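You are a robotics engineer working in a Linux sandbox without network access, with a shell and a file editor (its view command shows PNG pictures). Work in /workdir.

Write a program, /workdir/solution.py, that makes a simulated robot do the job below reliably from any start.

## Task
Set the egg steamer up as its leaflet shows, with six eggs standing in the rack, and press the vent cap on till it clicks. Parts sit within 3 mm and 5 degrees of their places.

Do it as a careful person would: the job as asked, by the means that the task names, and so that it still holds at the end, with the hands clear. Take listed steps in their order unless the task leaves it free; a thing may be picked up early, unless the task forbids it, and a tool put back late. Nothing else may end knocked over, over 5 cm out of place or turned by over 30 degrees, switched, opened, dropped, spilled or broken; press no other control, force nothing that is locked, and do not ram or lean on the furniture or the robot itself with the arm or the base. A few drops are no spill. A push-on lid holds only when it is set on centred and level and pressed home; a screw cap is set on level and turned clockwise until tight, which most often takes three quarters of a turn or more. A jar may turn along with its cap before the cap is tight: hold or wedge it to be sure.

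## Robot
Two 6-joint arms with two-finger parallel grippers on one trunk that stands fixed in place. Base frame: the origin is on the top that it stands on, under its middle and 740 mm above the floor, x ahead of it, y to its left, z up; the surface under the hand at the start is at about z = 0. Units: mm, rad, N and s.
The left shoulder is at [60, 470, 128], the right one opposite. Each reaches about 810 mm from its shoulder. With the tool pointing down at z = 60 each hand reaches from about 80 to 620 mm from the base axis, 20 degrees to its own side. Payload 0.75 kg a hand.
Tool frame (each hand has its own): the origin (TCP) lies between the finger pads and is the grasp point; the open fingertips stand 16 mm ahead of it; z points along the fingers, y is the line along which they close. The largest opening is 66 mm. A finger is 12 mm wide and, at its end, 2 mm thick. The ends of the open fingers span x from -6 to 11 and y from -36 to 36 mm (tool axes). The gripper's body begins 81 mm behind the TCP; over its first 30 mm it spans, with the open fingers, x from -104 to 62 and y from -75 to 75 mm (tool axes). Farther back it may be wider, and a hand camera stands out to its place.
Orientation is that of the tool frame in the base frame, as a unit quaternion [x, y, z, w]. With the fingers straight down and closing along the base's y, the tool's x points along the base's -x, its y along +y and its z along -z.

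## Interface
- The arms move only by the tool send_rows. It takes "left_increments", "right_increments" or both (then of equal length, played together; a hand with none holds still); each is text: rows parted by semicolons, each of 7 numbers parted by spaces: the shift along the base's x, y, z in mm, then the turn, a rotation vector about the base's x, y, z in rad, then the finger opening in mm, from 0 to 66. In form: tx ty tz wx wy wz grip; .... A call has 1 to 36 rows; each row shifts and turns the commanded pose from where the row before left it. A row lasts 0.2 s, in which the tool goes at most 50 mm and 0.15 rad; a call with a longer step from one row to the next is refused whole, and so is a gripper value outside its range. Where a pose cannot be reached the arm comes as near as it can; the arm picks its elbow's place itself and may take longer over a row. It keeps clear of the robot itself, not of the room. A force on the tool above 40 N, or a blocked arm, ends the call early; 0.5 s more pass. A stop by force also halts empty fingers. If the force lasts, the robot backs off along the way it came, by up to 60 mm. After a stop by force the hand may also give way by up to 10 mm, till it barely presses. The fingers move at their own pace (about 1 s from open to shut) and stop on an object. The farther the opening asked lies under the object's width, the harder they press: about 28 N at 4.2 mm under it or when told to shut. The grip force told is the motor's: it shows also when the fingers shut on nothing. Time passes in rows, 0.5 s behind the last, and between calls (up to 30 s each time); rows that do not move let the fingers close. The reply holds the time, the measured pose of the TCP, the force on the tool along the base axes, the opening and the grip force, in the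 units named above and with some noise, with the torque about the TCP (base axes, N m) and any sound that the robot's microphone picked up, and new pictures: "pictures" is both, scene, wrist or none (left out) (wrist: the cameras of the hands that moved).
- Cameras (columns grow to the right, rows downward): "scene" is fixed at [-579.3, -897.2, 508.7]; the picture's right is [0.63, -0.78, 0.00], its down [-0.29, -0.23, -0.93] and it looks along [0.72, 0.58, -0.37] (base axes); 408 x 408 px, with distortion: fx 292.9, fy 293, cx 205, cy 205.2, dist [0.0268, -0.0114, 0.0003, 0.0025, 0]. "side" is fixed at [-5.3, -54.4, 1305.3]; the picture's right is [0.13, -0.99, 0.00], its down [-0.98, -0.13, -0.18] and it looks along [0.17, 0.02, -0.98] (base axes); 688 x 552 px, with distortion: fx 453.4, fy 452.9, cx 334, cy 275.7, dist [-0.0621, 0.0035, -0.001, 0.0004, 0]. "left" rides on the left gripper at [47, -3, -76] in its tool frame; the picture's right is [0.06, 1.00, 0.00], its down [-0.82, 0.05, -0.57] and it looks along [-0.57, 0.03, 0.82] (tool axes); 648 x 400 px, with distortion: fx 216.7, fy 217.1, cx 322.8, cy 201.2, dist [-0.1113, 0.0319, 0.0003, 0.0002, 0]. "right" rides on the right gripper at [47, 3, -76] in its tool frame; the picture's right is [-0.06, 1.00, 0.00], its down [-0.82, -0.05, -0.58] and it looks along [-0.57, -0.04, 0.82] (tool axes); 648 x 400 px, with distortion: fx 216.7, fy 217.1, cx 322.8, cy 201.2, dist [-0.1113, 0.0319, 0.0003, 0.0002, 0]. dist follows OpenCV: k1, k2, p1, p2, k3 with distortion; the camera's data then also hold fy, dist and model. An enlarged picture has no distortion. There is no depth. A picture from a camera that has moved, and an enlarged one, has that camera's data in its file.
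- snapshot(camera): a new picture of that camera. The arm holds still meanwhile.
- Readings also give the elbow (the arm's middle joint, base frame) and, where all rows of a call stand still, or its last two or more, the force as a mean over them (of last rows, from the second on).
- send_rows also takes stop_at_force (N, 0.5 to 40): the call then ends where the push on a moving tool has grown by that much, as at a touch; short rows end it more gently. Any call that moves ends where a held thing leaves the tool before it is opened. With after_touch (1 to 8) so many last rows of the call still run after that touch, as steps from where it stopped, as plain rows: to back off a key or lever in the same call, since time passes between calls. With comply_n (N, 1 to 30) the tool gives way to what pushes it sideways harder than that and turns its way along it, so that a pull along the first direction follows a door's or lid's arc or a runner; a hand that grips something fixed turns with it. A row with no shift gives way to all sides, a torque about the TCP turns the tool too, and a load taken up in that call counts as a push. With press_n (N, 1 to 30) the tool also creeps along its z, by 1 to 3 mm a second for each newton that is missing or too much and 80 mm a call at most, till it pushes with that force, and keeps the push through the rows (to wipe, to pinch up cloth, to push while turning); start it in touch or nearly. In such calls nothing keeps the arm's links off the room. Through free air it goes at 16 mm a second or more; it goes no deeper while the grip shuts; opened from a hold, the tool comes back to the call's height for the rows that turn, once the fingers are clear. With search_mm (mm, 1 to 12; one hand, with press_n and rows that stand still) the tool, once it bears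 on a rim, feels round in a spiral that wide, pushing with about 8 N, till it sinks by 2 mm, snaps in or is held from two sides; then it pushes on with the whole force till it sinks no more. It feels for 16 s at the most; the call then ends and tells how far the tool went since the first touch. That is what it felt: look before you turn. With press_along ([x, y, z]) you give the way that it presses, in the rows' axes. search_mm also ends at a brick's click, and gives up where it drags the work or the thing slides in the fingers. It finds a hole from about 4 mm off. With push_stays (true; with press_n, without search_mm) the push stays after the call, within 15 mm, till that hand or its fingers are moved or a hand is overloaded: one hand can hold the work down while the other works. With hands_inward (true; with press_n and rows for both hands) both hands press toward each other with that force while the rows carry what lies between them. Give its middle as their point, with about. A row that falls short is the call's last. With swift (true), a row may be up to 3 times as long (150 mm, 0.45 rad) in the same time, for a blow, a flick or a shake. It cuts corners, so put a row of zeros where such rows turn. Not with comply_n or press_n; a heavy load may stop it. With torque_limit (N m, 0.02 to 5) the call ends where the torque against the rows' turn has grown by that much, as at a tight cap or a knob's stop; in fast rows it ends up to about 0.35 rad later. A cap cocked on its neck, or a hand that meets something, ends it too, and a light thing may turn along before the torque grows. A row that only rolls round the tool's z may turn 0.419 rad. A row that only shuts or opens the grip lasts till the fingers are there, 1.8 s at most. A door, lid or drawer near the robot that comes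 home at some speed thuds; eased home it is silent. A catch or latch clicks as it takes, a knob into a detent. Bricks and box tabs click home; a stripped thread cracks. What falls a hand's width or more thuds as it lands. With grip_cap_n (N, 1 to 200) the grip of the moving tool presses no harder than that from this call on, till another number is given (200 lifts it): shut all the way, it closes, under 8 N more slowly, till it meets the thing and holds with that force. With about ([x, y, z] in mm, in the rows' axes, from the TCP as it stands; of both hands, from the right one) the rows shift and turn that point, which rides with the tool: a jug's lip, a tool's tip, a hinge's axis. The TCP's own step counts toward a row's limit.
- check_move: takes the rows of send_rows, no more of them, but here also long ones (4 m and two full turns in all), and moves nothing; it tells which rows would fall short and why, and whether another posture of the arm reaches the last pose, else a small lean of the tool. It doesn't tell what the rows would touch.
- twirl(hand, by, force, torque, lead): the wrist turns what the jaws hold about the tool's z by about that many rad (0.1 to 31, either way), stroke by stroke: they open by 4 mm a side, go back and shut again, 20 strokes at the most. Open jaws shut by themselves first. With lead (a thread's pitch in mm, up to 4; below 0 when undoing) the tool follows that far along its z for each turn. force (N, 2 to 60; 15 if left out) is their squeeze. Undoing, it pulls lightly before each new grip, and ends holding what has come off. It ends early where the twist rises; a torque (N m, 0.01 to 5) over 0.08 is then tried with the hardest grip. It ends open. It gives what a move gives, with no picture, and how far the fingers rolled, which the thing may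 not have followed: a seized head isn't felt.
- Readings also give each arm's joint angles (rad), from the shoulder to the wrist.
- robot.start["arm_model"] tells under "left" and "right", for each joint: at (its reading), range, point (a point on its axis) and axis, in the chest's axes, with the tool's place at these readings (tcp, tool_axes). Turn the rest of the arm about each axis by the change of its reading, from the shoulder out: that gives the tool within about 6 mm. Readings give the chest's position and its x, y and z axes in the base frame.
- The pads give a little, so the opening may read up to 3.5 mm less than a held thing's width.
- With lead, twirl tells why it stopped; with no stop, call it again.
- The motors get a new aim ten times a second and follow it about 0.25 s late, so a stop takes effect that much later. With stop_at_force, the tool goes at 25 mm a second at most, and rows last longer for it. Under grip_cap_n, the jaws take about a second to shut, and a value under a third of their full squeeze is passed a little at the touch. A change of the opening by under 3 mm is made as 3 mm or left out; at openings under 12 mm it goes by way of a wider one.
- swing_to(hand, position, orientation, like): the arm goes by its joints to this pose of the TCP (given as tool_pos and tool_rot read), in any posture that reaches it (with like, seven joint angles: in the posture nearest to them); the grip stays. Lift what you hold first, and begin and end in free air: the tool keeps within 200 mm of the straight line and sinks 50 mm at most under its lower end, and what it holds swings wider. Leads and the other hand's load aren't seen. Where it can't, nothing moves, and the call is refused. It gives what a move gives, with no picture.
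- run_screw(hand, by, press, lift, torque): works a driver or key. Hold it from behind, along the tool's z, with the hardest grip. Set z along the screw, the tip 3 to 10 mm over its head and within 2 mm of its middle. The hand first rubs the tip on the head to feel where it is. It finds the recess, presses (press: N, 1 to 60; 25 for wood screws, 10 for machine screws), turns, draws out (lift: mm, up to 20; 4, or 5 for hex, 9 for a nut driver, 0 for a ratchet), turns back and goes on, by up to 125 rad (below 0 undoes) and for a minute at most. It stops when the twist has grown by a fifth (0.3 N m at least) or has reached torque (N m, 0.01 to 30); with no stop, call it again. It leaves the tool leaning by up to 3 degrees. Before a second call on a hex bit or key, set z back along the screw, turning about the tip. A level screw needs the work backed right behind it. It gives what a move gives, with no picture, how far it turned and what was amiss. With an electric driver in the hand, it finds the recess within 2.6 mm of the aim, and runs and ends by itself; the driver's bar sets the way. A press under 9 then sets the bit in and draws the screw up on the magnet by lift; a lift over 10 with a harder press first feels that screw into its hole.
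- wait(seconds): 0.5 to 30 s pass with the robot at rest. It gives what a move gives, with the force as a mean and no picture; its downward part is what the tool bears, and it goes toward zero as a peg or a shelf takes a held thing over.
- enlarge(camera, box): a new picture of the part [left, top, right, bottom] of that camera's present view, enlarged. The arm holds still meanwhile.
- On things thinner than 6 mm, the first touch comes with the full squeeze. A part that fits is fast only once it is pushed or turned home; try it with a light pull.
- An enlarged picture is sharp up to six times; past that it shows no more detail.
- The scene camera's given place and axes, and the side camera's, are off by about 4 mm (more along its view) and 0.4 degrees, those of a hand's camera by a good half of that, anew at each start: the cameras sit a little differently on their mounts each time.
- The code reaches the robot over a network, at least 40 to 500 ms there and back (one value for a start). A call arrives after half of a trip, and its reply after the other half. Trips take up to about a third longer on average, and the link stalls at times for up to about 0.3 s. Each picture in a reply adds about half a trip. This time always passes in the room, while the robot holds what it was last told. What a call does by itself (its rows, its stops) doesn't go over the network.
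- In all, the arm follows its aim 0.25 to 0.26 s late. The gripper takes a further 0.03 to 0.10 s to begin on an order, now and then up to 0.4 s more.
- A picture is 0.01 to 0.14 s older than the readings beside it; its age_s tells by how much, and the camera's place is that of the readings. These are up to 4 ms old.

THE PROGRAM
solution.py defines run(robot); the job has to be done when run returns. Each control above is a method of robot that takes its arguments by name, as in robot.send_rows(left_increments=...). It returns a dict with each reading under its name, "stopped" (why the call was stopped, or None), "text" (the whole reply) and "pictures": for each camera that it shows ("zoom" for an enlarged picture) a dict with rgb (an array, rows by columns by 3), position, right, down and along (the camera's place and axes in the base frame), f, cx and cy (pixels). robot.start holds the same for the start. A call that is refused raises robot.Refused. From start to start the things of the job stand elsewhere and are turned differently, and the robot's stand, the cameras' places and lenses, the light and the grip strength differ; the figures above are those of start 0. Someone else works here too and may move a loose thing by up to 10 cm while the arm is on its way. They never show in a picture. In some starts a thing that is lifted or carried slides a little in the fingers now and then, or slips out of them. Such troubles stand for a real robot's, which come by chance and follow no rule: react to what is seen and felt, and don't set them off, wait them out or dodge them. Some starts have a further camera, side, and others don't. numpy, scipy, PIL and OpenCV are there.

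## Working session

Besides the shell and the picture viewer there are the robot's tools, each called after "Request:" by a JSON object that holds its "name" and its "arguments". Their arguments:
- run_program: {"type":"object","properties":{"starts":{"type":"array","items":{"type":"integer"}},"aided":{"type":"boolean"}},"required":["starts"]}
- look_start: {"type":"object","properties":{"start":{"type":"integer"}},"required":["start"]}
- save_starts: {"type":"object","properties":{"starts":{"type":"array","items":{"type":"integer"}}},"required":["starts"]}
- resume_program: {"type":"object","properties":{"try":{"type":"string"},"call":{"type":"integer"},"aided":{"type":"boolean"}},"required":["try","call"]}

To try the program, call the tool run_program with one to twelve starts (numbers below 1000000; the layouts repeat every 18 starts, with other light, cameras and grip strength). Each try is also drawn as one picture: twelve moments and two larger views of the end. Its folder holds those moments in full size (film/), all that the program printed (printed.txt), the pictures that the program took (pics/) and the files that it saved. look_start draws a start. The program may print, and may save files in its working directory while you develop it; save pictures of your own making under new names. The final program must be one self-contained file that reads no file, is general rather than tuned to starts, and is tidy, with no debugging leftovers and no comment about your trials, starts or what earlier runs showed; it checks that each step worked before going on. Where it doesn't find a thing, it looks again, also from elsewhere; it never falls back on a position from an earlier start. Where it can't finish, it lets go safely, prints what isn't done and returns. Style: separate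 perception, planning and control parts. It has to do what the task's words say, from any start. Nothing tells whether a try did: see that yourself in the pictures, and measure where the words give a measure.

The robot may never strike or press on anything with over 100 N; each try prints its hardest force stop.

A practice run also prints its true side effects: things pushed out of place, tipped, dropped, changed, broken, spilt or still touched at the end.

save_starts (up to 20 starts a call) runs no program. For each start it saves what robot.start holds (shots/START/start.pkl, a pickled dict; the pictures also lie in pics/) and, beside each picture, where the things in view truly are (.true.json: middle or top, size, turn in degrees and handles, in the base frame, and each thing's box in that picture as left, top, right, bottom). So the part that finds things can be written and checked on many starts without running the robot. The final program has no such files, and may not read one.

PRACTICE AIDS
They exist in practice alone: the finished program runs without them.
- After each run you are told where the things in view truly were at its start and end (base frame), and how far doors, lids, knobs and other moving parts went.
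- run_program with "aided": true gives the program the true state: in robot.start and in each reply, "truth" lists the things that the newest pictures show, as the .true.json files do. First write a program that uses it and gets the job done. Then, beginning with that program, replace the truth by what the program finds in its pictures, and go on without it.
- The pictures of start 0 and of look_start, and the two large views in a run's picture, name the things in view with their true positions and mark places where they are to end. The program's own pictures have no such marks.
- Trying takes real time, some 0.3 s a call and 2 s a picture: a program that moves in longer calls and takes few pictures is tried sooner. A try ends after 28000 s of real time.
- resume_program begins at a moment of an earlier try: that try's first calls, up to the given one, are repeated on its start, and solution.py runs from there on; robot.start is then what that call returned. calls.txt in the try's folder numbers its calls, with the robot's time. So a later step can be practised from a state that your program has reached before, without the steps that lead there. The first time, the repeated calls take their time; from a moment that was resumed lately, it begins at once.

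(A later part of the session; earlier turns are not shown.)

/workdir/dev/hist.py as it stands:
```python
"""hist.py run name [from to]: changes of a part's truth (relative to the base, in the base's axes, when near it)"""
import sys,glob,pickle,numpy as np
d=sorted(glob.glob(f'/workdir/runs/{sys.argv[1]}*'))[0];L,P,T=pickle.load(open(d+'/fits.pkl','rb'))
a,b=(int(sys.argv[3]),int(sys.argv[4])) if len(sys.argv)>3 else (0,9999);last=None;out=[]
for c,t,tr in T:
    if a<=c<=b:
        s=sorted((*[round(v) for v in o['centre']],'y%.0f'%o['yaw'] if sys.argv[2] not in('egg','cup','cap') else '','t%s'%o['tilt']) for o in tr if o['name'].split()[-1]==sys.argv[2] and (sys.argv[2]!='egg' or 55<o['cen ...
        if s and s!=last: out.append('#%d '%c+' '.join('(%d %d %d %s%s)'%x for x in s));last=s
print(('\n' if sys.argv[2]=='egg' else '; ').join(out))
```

```bash
cd /workdir && dev/lg 024_start3 308 349 | head -90; python dev/hist.py 024_start3 "steamer lid" 310 350
```

```text
 308 #308 right lid sc 0.76 wk 0.71 seen 0.73 [0.1 0.4 -0.4] [0.1 0 0.4]
 308 #308 right lid wide sc 0.76 wk 0.72 seen 0.73 [0.3 0.6 -0.4] [0.3 -0.3 0.4]
 308 -> lid | err [1.8 0.2 -0.7] lean 0 tt 0 ye 0.2
 311 settle 1.2/1.5 calls 3 [0 0.8 -1.2] [0 -0.2 0.3] F [2.5, 3.4, 3.8]
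 312 fingers (0, 200) 32.8 33.0
 314 #314 right lid held sc 0.68 wk 0.62 seen 0.58 [-0.8 0.3 -0.1] [0.1 0.2 -0.2]
 314 #314 right lid held wide sc 0.68 wk 0.62 seen 0.58 [-0.8 0.3 -0.1] [0.1 0.2 -0.2]
 314 -> lid | err [1.8 -0.4 -0.7] lean 0 tt 0 ye 0.3
 316 #316 right lid held sc 0.67 wk 0.62 seen 0.58 [0 0 0] [0 0 0.1]
 316 #316 right lid held wide sc 0.67 wk 0.62 seen 0.58 [0 0 0] [0 0 0.1]
 316 -> lid | err [2.6 -0.4 0.5] lean 1 tt 1 ye -0.1
 316 #316 JOINT 13 sc 0.56 wk 0.50 [0.1 -0.1 0.2] [0 -0.1 0]
 316 #316 JOINT 13 sc 0.56 wk 0.50 [0.1 -0.1 0.2] [0 -0.1 0]
 316 -> base | err [5.6 -0.5 -0.7] lean 0 tt 0 ye 0.1
 316 #316 right tier sc 0.52 wk 0.48 seen 0.39 [0.8 0 0.6] [0 -0.1 0]
 316 -> tier | err [2.2 -0.4 0.5] lean 1 tt 0 ye -0.0
 318 #318 right lid held sc 0.70 wk 0.64 seen 0.58 [0 0 0] [0 -0.1 0.1]
 318 #318 right lid held wide sc 0.70 wk 0.64 seen 0.58 [0.1 0 0] [0.1 -0.1 0.1]
 318 -> lid | err [1.6 -0.5 -0.7] lean 1 tt 1 ye -0.0
 318 #318 JOINT 13 sc 0.47 wk 0.44 [-0.4 0 -0.5] [0.1 -0.1 0]
 318 #318 JOINT 13 sc 0.47 wk 0.44 [-0.8 -0.2 -0.3] [0 -0.1 -0.2]
 318 -> base | err [5.6 -0.5 -0.7] lean 0 tt 0 ye 0.0
 318 #318 right tier sc 0.46 wk 0.38 seen 0.35 [0.2 -0.2 0.6] [-0.1 -0.1 0]
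 318 -> tier | err [2.2 -0.5 0.6] lean 1 tt 0 ye -0.0
 322 settle 0.5/1.3 calls 4 [-0.7 -0.3 -1.4] [-0.1 0.1 0.1] F [0.9, 2.3, 3.2]
 323 #323 right lid held sc 0.72 wk 0.65 seen 0.58 [0.2 0.2 0] [0.2 -0.2 0]
 323 #323 right lid held wide sc 0.72 wk 0.65 seen 0.59 [0.2 0.2 0] [0.3 -0.3 0]
 323 -> lid | err [2.1 0.3 -0.9] lean 1 tt 1 ye 0.0
 323 #323 JOINT 13 sc 0.42 wk 0.36 [-0.3 0 -0.4] [0.1 0 0]
 323 #323 JOINT 13 sc 0.42 wk 0.36 [-0.4 -0.2 -0.3] [0.1 0 -0.1]
 323 -> base | err [5.5 -0.6 -0.7] lean 0 tt 0 ye 0.0
 323 #323 right tier sc 0.34 wk 0.26 seen 0.36 [-0.1 -0.4 0.4] [-0.1 -0.1 0]
 323 misfit lid [0.5 1.7] [-0.1 0.5 -0.4]
 324 fingers (48,) 47.6 0.0
 327 #327 JOINT 14 sc 0.63 wk 0.57 [-0.1 -0.7 -0.3] [0 -0.1 0]
 327 -> base | err [5.5 -0.6 -0.7] lean 0 tt 0 ye 0.0
 327 #327 right tier sc 0.52 wk 0.41 seen 0.57 [0 0.9 1.3] [0.2 -0.1 0]
 327 -> tier | err [1.2 -0.4 0.7] lean 1 tt 0 ye -0.0
 327 #327 right lid sc 0.84 wk 0.77 seen 0.92 [-0.4 -1.4 -2.1] [-0.2 -0.6 0]
 327 -> lid | err [1.9 -0.7 -1.1] lean 0 tt 0 ye 0.0
 327 #327 right lid sc 0.84 wk 0.77 seen 0.92 [0 0 -0.1] [0 0 0]
 327 #327 right lid wide sc 0.84 wk 0.77 seen 0.92 [0.1 0 -0.2] [-0.1 -0.1 0]
 327 -> lid | err [1.9 -0.7 -1.2] lean 0 tt 0 ye 0.0
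 327 OFF lid [-1.4 0.3 -1.9] [1.4 2.9] lean 0.6 yaw 0.0
 327 Trying again, as the lid is not in its place.
 328 PLAN lid [286 -3 106] right cost 4.5 tilt 0.14 
 330 #330 right lid sc 0.86 wk 0.81 seen 0.91 [0.4 0.7 0.5] [0.1 -0.2 0.1]
 330 #330 right lid wide sc 0.87 wk 0.81 seen 0.91 [0.4 0.8 0.6] [0.1 -0.2 0.1]
 330 -> lid | err [2 -0.3 -0.8] lean 0 tt 0 ye 0.1
 331 fingers (54,) 53.4 0.0
 333 #333 right lid sc 0.84 wk 0.76 seen 0.73 [-0.1 0 0.4] [0 0.1 0]
 333 #333 right lid wide sc 0.84 wk 0.76 seen 0.73 [-0.1 0 0.4] [0 0.2 -0.1]
 333 -> lid | err [2 -0.3 -0.6] lean 0 tt 0 ye 0.1
 334 settle 1.2/1.5 calls 1 [0.8 0.5 0.8] [0 0.1 0] F [6.6, 14.2, 2.0]
 335 fingers (0, 200) 32.0 33.2
 337 #337 right lid held sc 0.81 wk 0.76 seen 0.61 [0.6 0.2 0.1] [0.3 -1 -0.1]
 337 #337 right lid held wide sc 0.81 wk 0.76 seen 0.61 [0.6 0.2 0.1] [0.3 -1 -0.1]
 337 -> lid | err [2.4 -0.9 -1] lean 0 tt 1 ye 0.2
 339 #339 right lid held sc 0.79 wk 0.75 seen 0.61 [0.2 0.1 0.2] [0 -0.2 0.1]
 339 #339 right lid held wide sc 0.80 wk 0.75 seen 0.60 [0.2 0.1 0.2] [0.1 -0.2 0.1]
 339 -> lid | err [2.8 -0.2 -0.3] lean 1 tt 1 ye 0.1
 339 #339 JOINT 13 sc 0.63 wk 0.58 [0.4 -0.7 0] [-0.1 -0.1 0]
 339 -> base | err [5.4 -0.9 -0.8] lean 0 tt 0 ye 0.0
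 339 #339 right tier sc 0.58 wk 0.52 seen 0.38 [0.4 -0.5 0.7] [-0.1 -0.1 0]
 339 -> tier | err [1.1 -0.8 0.7] lean 1 tt 0 ye -0.0
 341 #341 right lid held sc 0.85 wk 0.79 seen 0.61 [0 0 0.1] [0 0 0]
 341 #341 right lid held wide sc 0.86 wk 0.79 seen 0.61 [0 0 0.1] [0 0 0]
 341 -> lid | err [2.2 -0.1 -0.6] lean 1 tt 1 ye -0.1
 341 #341 JOINT 13 sc 0.53 wk 0.50 [-0.1 0.3 -0.6] [0.1 -0.1 -0.1]
 341 #341 JOINT 13 sc 0.53 wk 0.49 [-0.2 0.3 -0.6] [0.1 0 -0.1]
 341 -> base | err [5.5 -0.9 -0.8] lean 0 tt 0 ye 0.0
 341 #341 right tier sc 0.41 wk 0.37 seen 0.30 [0.1 -0.1 0.4] [-0.1 -0.1 0.1]
 344 settle 0.5/1.3 calls 3 [-0.2 -0.2 -0.1] [0.2 0 0] F [7.2, 15.8, 2.2]
 345 #345 right lid held sc 0.85 wk 0.79 seen 0.61 [-0.1 0 0] [0 0.1 0]
 345 #345 right lid held wide sc 0.85 wk 0.79 seen 0.61 [-0.1 0 0] [0 0.1 -0.1]
 345 -> lid | err [2.3 -0.1 -0.4] lean 1 tt 1 ye -0.1
 345 #345 JOINT 13 sc 0.48 wk 0.44 [-0.1 0.3 -0.5] [0.1 0 0]
 345 #345 JOINT 13 sc 0.48 wk 0.43 [-0.1 0.3 -0.5] [0.1 0 -0.1]
 345 -> base | err [5.5 -0.9 -0.8] lean 0 tt 0 ye 0.0
 345 #345 right tier sc 0.37 wk 0.35 seen 0.30 [0.2 -0.2 0.7] [0 -0.1 0]
 345 misfit lid [0.4 0.3] [-0.2 0.3 1]
 346 fingers (48,) 48.0 0.0
 349 #349 JOINT 14 sc 0.66 wk 0.59 [0.2 -0.4 -0.4] [0 -0.1 0]
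 349 -> base | err [5.5 -0.9 -0.8] lean 0 tt 0 ye 0.0
 349 #349 right tier sc 0.50 wk 0.32 seen 0.57 [1.4 0.6 -0.3] [0 -0.2 0]
 349 -> tier | err [2.4 -0.7 0.7] lean 1 tt 0 ye -0.0
 349 #349 right lid sc 0.84 wk 0.76 seen 0.92 [-1.2 -0.8 -1] [-0.1 -0.4 0]
 349 -> lid | err [1.3 -0.6 -0.1] lean 1 tt 0 ye 0.0
 349 #349 right lid sc 0.84 wk 0.76 seen 0.92 [0 0 -0.1] [0 0 0]
 349 #349 right lid wide sc 0.84 wk 0.76 seen 0.92 [0 0 -0.1] [0 0 0]
```

```bash
cd /workdir && grep -nE "PLAN (clear|egg \[)|Trying|OFF" runs/024_start10/dev.txt | cut -c1-150 | head -20; dev/lg 024_start3 204 241 "JOINT|base|rack|collar|settle|misfit" | grep -v wide | head -80
```

```text
163:  65| 157  PLAN egg [291. 385.  30.] left cost 7.6 tilt 0.00 
214:  84| 193  PLAN egg [177. 392.  26.] left cost 5.0 tilt 0.00 
264: 105| 234  PLAN egg [293. 443.  30.] left cost 4.1 tilt 0.00 
312: 124| 271  PLAN egg [352. 442.  29.] left cost 5.4 tilt 0.00 
359: 143| 308  PLAN egg [414. 521.  27.] left cost 5.2 tilt 0.00 
408: 164| 348  PLAN egg [ 98. 329.  22.] left cost 24.6 tilt 0.74 
475: 184| 395  PLAN clear collar [ 178. -213.   -0.] right cost 5.8 tilt 0.00 
586: 234| 501  OFF clear collar [4.1 1.2 2. ] [5.2 5.3] lean 1.9 yaw -1.0
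587: 234| 501 Trying again, as the clear collar is not in its place.
588: 235| 505  PLAN clear collar [236.   0.  45.] right cost 5.7 tilt 0.03 
688: 280| 592  OFF clear collar [4.1 0.  5.9] [ 5.  11.8] lean 3.3 yaw 1.1
689: 280| 592 Trying again, as the clear collar is not in its place.
690: 281| 596  PLAN clear collar [235.   4.  49.] right cost 5.3 tilt 0.06 
795: 326| 682  OFF clear collar [0.5 0.2 2.6] [0.8 5.2] lean 1.5 yaw 0.3
796: 326| 682 Trying again, as the clear collar is not in its place.
797: 327| 687  PLAN clear collar [242.   5.  45.] right cost 5.7 tilt 0.03 
887: 372| 770  OFF clear collar [ 0.7 -0.1  1.8] [0.8 4. ] lean 1.2 yaw -0.1
888: 372| 770 Trying again, as the clear collar is not in its place.
889: 373| 774  PLAN clear collar [241.   7.  44.] right cost 5.6 tilt 0.02 
982: 418| 858  OFF clear collar [1.1 5.  6.4] [6.2 9.2] lean 2.4 yaw -1.3
 204 #204 JOINT 8 sc 0.66 wk 0.57 [0.1 0 -0.5] [0 -0.1 0]
 204 -> base | err [4.7 0.5 -0.7] lean 0 tt 0 ye -0.1
 204 misfit egg [0.2 0.2] [-0.2 0.1 1.2]
 208 #208 JOINT 9 sc 0.93 wk 0.88 [-0.1 0.1 0] [0 0 0]
 208 -> base | err [4.7 0.5 -0.7] lean 0 tt 0 ye -0.1
 208 #208 left base sc 0.95 wk 0.87 seen 0.37 [-0.1 0.1 0] [0 0 0]
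 208 -> base | err [4.7 0.5 -0.7] lean 0 tt 0 ye -0.1
 208 #208 left rack sc 0.89 wk 0.77 seen 0.22 [0 -0.1 -0.2] [0 0 0]
 208 -> rack | err [0.5 0.5 0.1] lean 0 tt 0 ye -0.3
 208 PLAN collar [248 -239 0] right cost 5.9 tilt 0.00 
 211 #211 JOINT 6 sc 0.69 wk 0.63 [0.1 -3.7 -1.5] [-0.7 0.1 0]
 211 #211 right collar sc 0.68 wk 0.62 seen 0.84 [-0.6 0 1.6] [0.1 0.2 -0.1]
 211 -> collar | err [1.1 0.9 0.1] lean 0 tt 0 ye -0.1
 213 #213 JOINT 6 sc 0.73 wk 0.69 [-1.5 -1.4 0.3] [-0.1 -0.1 -0.1]
 213 #213 right collar sc 0.71 wk 0.63 seen 0.68 [0.3 -0.1 -0.8] [0.1 -0.2 0]
 213 -> collar | err [0 0 0.1] lean 0 tt 0 ye -0.2
 215 #215 JOINT 6 sc 0.66 wk 0.63 [1.2 2.1 0.9] [0.2 -0.2 0]
 215 #215 right collar sc 0.70 wk 0.60 seen 0.79 [0.3 -0.1 0.1] [0 0.2 0]
 215 -> collar | err [1.5 0 0] lean 0 tt 0 ye -0.1
 217 #217 right collar sc 0.71 wk 0.55 seen 0.58 [0.5 1.4 -0.4] [0.1 0.2 0]
 217 -> collar | err [1.6 0.6 0] lean 0 tt 0 ye -0.2
 220 #220 right collar sc 0.76 wk 0.61 seen 0.39 [0.1 -1.3 0] [0 -0.1 -0.1]
 220 -> collar | err [1.7 -0.3 0] lean 0 tt 0 ye -0.3
 221 settle 1.2/1.5 calls 1 [-0.3 -0.1 -1.2] [0 0.2 -0.1] F [-0.7, 0.3, 4.1]
 224 #224 right collar held sc 0.70 wk 0.51 seen 0.19 [-0.5 0.5 -2.1] [0.9 1.5 0]
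 224 -> collar | err [1.4 0 -0.4] lean 2 tt 2 ye -0.3
 226 #226 right collar held sc 0.77 wk 0.60 seen 0.19 [0 -0.2 0] [-0.1 0.1 -0.1]
 226 -> collar | err [1.1 0.5 -1.4] lean 0 tt 0 ye 0.1
 226 #226 JOINT 9 sc 0.78 wk 0.70 [-0.1 -0.8 -0.8] [0 -0.1 0]
 226 -> base | err [5.2 -0.2 -0.8] lean 0 tt 0 ye -0.0
 226 #226 right base sc 0.75 wk 0.40 seen 0.25 [-0.9 0.2 1] [0.1 -0.1 0]
 226 -> base | err [5.1 -0.5 -0.7] lean 0 tt 0 ye -0.0
 228 #228 right collar held sc 0.83 wk 0.68 seen 0.19 [0 -0.2 0] [-0.1 0 0]
 228 -> collar | err [2.3 0 -1.4] lean 0 tt 0 ye 0.2
 228 #228 JOINT 9 sc 0.70 wk 0.64 [0.6 -0.8 -0.7] [0 -0.1 0]
 228 -> base | err [5.2 -0.6 -0.8] lean 0 tt 0 ye -0.0
 230 settle 0.5/1.3 calls 2 [1.1 0 -0.2] [-0.1 -0.1 -0.1] F [0.1, -2.8, 2.8]
 231 #231 right collar held sc 0.81 wk 0.64 seen 0.19 [0.1 0.1 0] [0.1 -0.1 0.1]
 231 -> collar | err [2.7 -0.4 -0.9] lean 0 tt 0 ye -0.0
 231 #231 JOINT 9 sc 0.69 wk 0.64 [0.7 -0.7 -0.6] [0 -0.1 0]
 231 -> base | err [5.2 -0.7 -0.8] lean 0 tt 0 ye -0.0
 231 misfit collar [1.1 0.7] [0.4 -1 -0.5]
 231 misfit collar [1.1 0.7] [0.4 -1 -0.5]
 233 #233 right collar held sc 0.80 wk 0.65 seen 0.19 [-0.1 -0.1 0] [-0.1 0 0]
 233 -> collar | err [2 -0.3 -0.5] lean 0 tt 0 ye -0.0
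 233 #233 JOINT 9 sc 0.73 wk 0.65 [0.7 -0.8 -0.6] [0 0 0]
 233 -> base | err [5.3 -0.7 -0.8] lean 0 tt 0 ye -0.0
 235 settle 0.5/1.3 calls 2 [0.9 0.2 0.7] [0.3 0 0] F [1.4, 4.8, 6.2]
 236 #236 right collar held sc 0.80 wk 0.63 seen 0.18 [0.1 -0.1 0.2] [-0.1 -0.1 0]
 236 -> collar | err [2.7 -0.7 -1] lean 0 tt 0 ye -0.0
 236 #236 JOINT 9 sc 0.73 wk 0.67 [0.8 -0.8 -0.5] [0 0 0]
 236 -> base | err [5.4 -0.8 -0.8] lean 0 tt 0 ye -0.0
 236 misfit collar [0.9 0.9] [0.4 -0.8 0.5]
 236 misfit collar [0.9 0.9] [0.4 -0.8 0.5]
 240 #240 JOINT 10 sc 0.79 wk 0.73 [0.6 0.4 -0.1] [0.1 0.1 0]
 240 -> base | err [5.4 -0.8 -0.8] lean 0 tt 0 ye -0.0
 240 #240 right base sc 0.85 wk 0.75 seen 0.39 [0.4 0.7 -0.3] [0 0 0]
 240 -> base | err [5.5 -0.6 -0.8] lean 0 tt 0 ye -0.0
 240 #240 right rack sc 0.86 wk 0.80 seen 0.24 [0 -0.5 0.3] [0 0 0.2]
 240 -> rack | err [1.3 -0.9 0.1] lean 0 tt 0 ye -0.0
 240 #240 right collar sc 0.70 wk 0.63 seen 0.68 [0 -0.1 -0.2] [-0.2 0.3 0]
 240 -> collar | err [2 -0.6 -0.4] lean 0 tt 0 ye 0.0
 240 #240 right collar sc 0.70 wk 0.64 seen 0.68 [0 0 0] [0 0.1 0]
 240 -> collar | err [2 -0.6 -0.4] lean 0 tt 0 ye 0.0
 240 SEATED collar [0.1 0.1 -0.1] [0.1 0.9] lean 0.4 yaw 0.0
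```

```bash
cd /workdir && sed -n 175,295p src/10_models.py
```

```text
LID = Kind(
    "lid",
    [Solid([(30, 0), (33, 0), (33, 24), (18, 38), (-9, 38), (-9, 35), (17, 35), (30, 23)],
           STACK_CORE, clear=True),
     Solid([(-9, 38), (17, 38), (16, 53.7), (8, 53.7), (8, 59), (6, 63), (-9, 63)])],
    [rim(33, 23.8), rim(18, 37.9), ring(15.9, 53.7, step=1.5), ring(3.85, 63, step=1.0)],
    [ring(16.85, 37.8, step=1.5)])
EGG = Kind("egg", [Solid(egg_profile())], lathes=[egg_profile()], count=6)
CUP = Kind(
    "omelette cup",
    [Solid([(-9, 0), (22, 0), (24, 7), (28, 7), (28, 26), (25.2, 26), (22.3, 10), (20, 3), (-9, 3)])],
    [ring(28.05, 26, step=2), ring(25.2, 26, step=2)],
    [ring(28.1, 7.2, step=2), hollow(ring(20.1, 3.5, step=4))], count=2, soft=True)
CAP = Kind(
    "vent cap", [block(15, 0, 16)], [ring(14.2, 16, step=1.5)], [ring(14.9, 1.5, step=1.5)],
    [np.linspace((15, 2), (15, 14), 7)])
PARTS = (BASE, DISH, RACK, EGG, COLLAR, TIER, CUP, LID, CAP)

FINGERTIP = np.array([3.0, 0.0, 16.0])      # midway between the fingertips, in the tool frame


def finger_corners(side, opening, back):
    """Corners of a finger's section, `back` behind its tip, in the tool frame."""
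    inner, outer = 0.07 * back, min(2.15 + 0.39 * back, 27)
    return np.array([(x, side * (opening / 2 + y), FINGERTIP[2] - back)
                     for x in (8.2 + 0.214 * back, -1.7 - 0.302 * back) for y in (inner, outer)])


def finger_edges(opening):
    """The fingertips' silhouette (n x 6) in the hand's own camera."""
    edges = []
    for side in (-1, 1):
        tip, root = (finger_corners(side, opening, back) for back in (0, 35))
        edges += [line(tip[1], root[1]), line(tip[2], root[2]), line(tip[0], tip[2], 0.5)[:-5]]
    return np.vstack(edges)


def finger_hulls(opening):
    """Corners of convex pieces that together cover both fingers."""
    hulls = []
    for side in (-1, 1):
        hulls.append(np.vstack([finger_corners(side, opening, back) for back in (0, 55)]))
        hulls.append(np.array([(x, side * (opening / 2 + y), z) for y in (3, 28)
                               for x, z in ((-20, -39), (20, -39), (28, -48), (31, -56),
                                            (24, -76), (-20, -90))]))
    return hulls


def hand_skin(opening):
    """Points on the fingers and the gripper's body, in the tool frame."""
    points = []
    for side, back in itertools.product((-1, 1), (0, 4, 8, 13, 19, 26, 35, 45, 57, 70, 85)):
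        corners = finger_corners(side, opening, back)
        points += [corners, (corners[:2] + corners[2:]) / 2]
    boxes = (((-25, 0, 25), np.linspace(-75, 75, 7), (-81, -110)),      # rail
             ((45, 62), (-10, 10), (-72, -95)),                         # hand camera
             ((-60, -82, -104), (-25, 0, 25), (-95, -140)),             # camera bracket
             ((-35, 35), (-35, 35), (-150, -200)))                      # wrist
    return np.vstack(points + [list(itertools.product(*box)) for box in boxes])


class Linkage:
    """Kinematics of one arm: waist, shoulder, elbow, forearm roll, pitch, tool roll.

    The angles are those of a z-y-y-z-y-z chain that points straight up at zero.
    """

    def __init__(self, start, hand):
        model = start["arm_model"][hand]
        moving = [0, 1, 3, 4, 5, 6]
        chest = np.round(start["chest position"])
        points = np.array(model["point"])[moving] + chest
        self.start_tool = pose(Rotation.from_matrix(np.transpose(model["tool_axes"])).as_matrix(),
                               model["tcp"] + chest)
        self.shoulder = points[1]
        chain = [points[1], points[2], points[4], self.start_tool[:3, 3]]
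        self.lengths = np.linalg.norm(np.diff(chain, axis=0), axis=1)
        self.limits = np.array(model["range"])[moving]
        bias = self.solve(self.start_tool) - np.array(model["at"])[moving]
        self.limits[[1, 2, 4]] += bias[[1, 2, 4], None]

    def frames(self, q):
        """The tool's pose, the joints' axes and a point on each."""
        rotation, point, axes, points = np.eye(3), self.shoulder, [], []
        links = (0, self.lengths[0], self.lengths[1], 0, 0, self.lengths[2])
        for angle, rolls, link in zip(q, (True, False, False, True, False, True), links):
            axes.append(rotation[:, 2 if rolls else 1])
            points.append(point)
            rotation = rotation @ (turn_z(angle) if rolls else turn_y(angle))
            point = point + link * rotation[:, 2]
        return pose(rotation, point), np.array(axes), np.array(points)

    def tool(self, q):
        return self.frames(q)[0]

    def jacobian(self, q):
        """Twist about the tool's origin for a unit turn of each joint."""
        tool, axes, points = self.frames(q)
        return np.vstack([np.cross(axes, tool[:3, 3] - points).T, axes.T])

    def solve(self, tool):
        """Joint angles for a tool pose; out of reach, the arm is stretched toward it."""
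        upper, fore, hand = self.lengths
        x, y, z = tool[:3, 3] - hand * tool[:3, 2] - self.shoulder
        reach = np.hypot(x, y)
        cosine = (reach ** 2 + z ** 2 - upper ** 2 - fore ** 2) / (2 * upper * fore)
        elbow = np.arccos(np.clip(cosine, -1, 1))
        waist = np.arctan2(y, x)
        shoulder = np.arctan2(reach, z) - np.arctan2(fore * np.sin(elbow),
                                                     upper + fore * np.cos(elbow))
        wrist = (turn_z(waist) @ turn_y(shoulder + elbow)).T @ tool[:3, :3]
        return np.array([waist, shoulder, elbow, np.arctan2(wrist[1, 2], wrist[0, 2]),
                         np.arccos(np.clip(wrist[2, 2], -1, 1)),
                         np.arctan2(wrist[2, 1], -wrist[2, 0])])

    def margin(self, q):
        """How far a posture is from the joints' limits and from singular postures."""
        return min((q - self.limits[:, 0]).min(), (self.limits[:, 1] - q).min(),
                   q[2] - 0.2, q[4] - 0.25, 1.9 - abs(q[3]))
```

```bash
cd /workdir && sed -n 120,175p src/10_models.py; ls runs/024_start10/pics | sed -n 1,400p | awk 'NR%1==0' | grep png | sed -n 60,100p | tr '\n' ' '
```

```text
        self.half_size = self.skin[:, :2].max(0)

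    @staticmethod
    def _corners(solid):
        return solid.profile[::max(1, len(solid.profile) // 8)]

    def outline(self, eye):
        """All edges (n x 6) that may show from `eye`, hidden ones included."""
        facing = (np.cross(self.feet[:, 3:], UP) * unit(eye - self.feet[:, :3])).sum(1) > 0.1
        return np.vstack([self.edges, self.feet[facing]] + [lathe_outline(p, eye) for p in self.lathes])

    def clearance(self, points, opaque_only=False):
        gaps = [s.clearance(points) for s in self.solids if not (opaque_only and s.clear)]
        return np.min(gaps, 0) if gaps else np.full(points.shape[:-1], np.inf)


def egg_profile():
    angles = np.linspace(-np.pi / 2, np.pi / 2, 37)
    return np.c_[21.5 * np.cos(angles), np.where(angles < 0, 25.5, 30.5) * np.sin(angles)]


RACK_HOLES = [(x, y) for x in (0, -59, 59) for y in (-29, 29)]
TIER_HOLES = [(-50, 0), (50, 0)]
TIER_VENTS = [(x, y) for x in (-15.8, 15.8) for y in (-45.9, 45.9)]

BASE = Kind(
    "steamer base",
    [Solid([(-9, 0), (43, 0), (43, 47), (40.5, 51), (36.4, 51), (33.75, 46.5), (33.75, 43),
            (23.9, 43), (22, 40), (22, 20), (-9, 20)], STACK_CORE)],
    [rim(40.55, 51), rim(36.45, 51), rim(23.9, 43), ring(20.3, 20.3, (49.7, 19.7))])
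DISH = Kind(
    "water dish",
    [Solid([(-9, 0), (16, 0), (20.5, 19), (18.1, 19), (14.1, 2.8), (-9, 2.8)], STACK_CORE)],
    [rim(20.5, 19), rim(18.1, 19), rim(14.1, 2.8)])
RACK = Kind(
    "egg rack",
    [block(29, 0, 3, core=STACK_CORE, holes=[(x, y, 18.6) for x, y in RACK_HOLES]),
     block(2.5, 3, 34, core=(22.5, 0))],
    [rim(29, 3)] + [ring(18.55, 3, at=hole) for hole in RACK_HOLES],
    [hollow(ring(18.65, -0.2, at=hole)) for hole in RACK_HOLES])
COLLAR = Kind(
    "clear collar",
    [Solid([(30, 0), (33, 0), (33, 60), (30, 60)], STACK_CORE, clear=True),
     Solid([(33, 54), (35.5, 54), (35.5, 60), (33, 60)], STACK_CORE)],
    [rim(35.5, 60), rim(33, 60)], [hollow(rim(33, 54)), rim(35.5, 54)])
TIER = Kind(
    "upper tier",
    [Solid([(-9, 6.7), (27, 6.7), (27, 0), (29, 0), (29, 6.7), (37.5, 6.7), (37.5, 15), (35.7, 15),
            (33.6, 12), (33.6, 9.5), (-9, 9.5)], STACK_CORE,
           holes=[(x, y, 25) for x, y in TIER_HOLES] + [(x, y, 3.8) for x, y in TIER_VENTS]),
     block(2.5, 8, 35, core=(0, 22.5))],
    [rim(37.5, 15)] + [ring(25.3, 9.5, at=hole) for hole in TIER_HOLES]
    + [ring(3.7, 9.2, at=vent) for vent in TIER_VENTS],
    [hollow(ring(25.05, 6.5, at=hole)) for hole in TIER_HOLES]
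    + [hollow(ring(3.8, 6.6, at=vent)) for vent in TIER_VENTS])
LID = Kind(
155_zoom.png 159_zoom.png 162_zoom.png 164_zoom.png 166_left.png 170_zoom.png 173_zoom.png 176_zoom.png 182_zoom.png 185_zoom.png 187_zoom.png 189_zoom.png 193_zoom.png 196_zoom.png 199_zoom.png 203_zoom.png 206_zoom.png 208_zoom.png 211_zoom.png 215_zoom.png 219_right.png 221_right.png 223_right.png 225_zoom.png 229_zoom.png 233_right.png 235_right.png 237_right.png 240_right.png 243_right.png 245_right.png 248_right.png 250_right.png 252_right.png 255_right.png 258_right.png 260_right.png 263_right.png 265_right.png 269_zoom.png 273_zoom.png 
```

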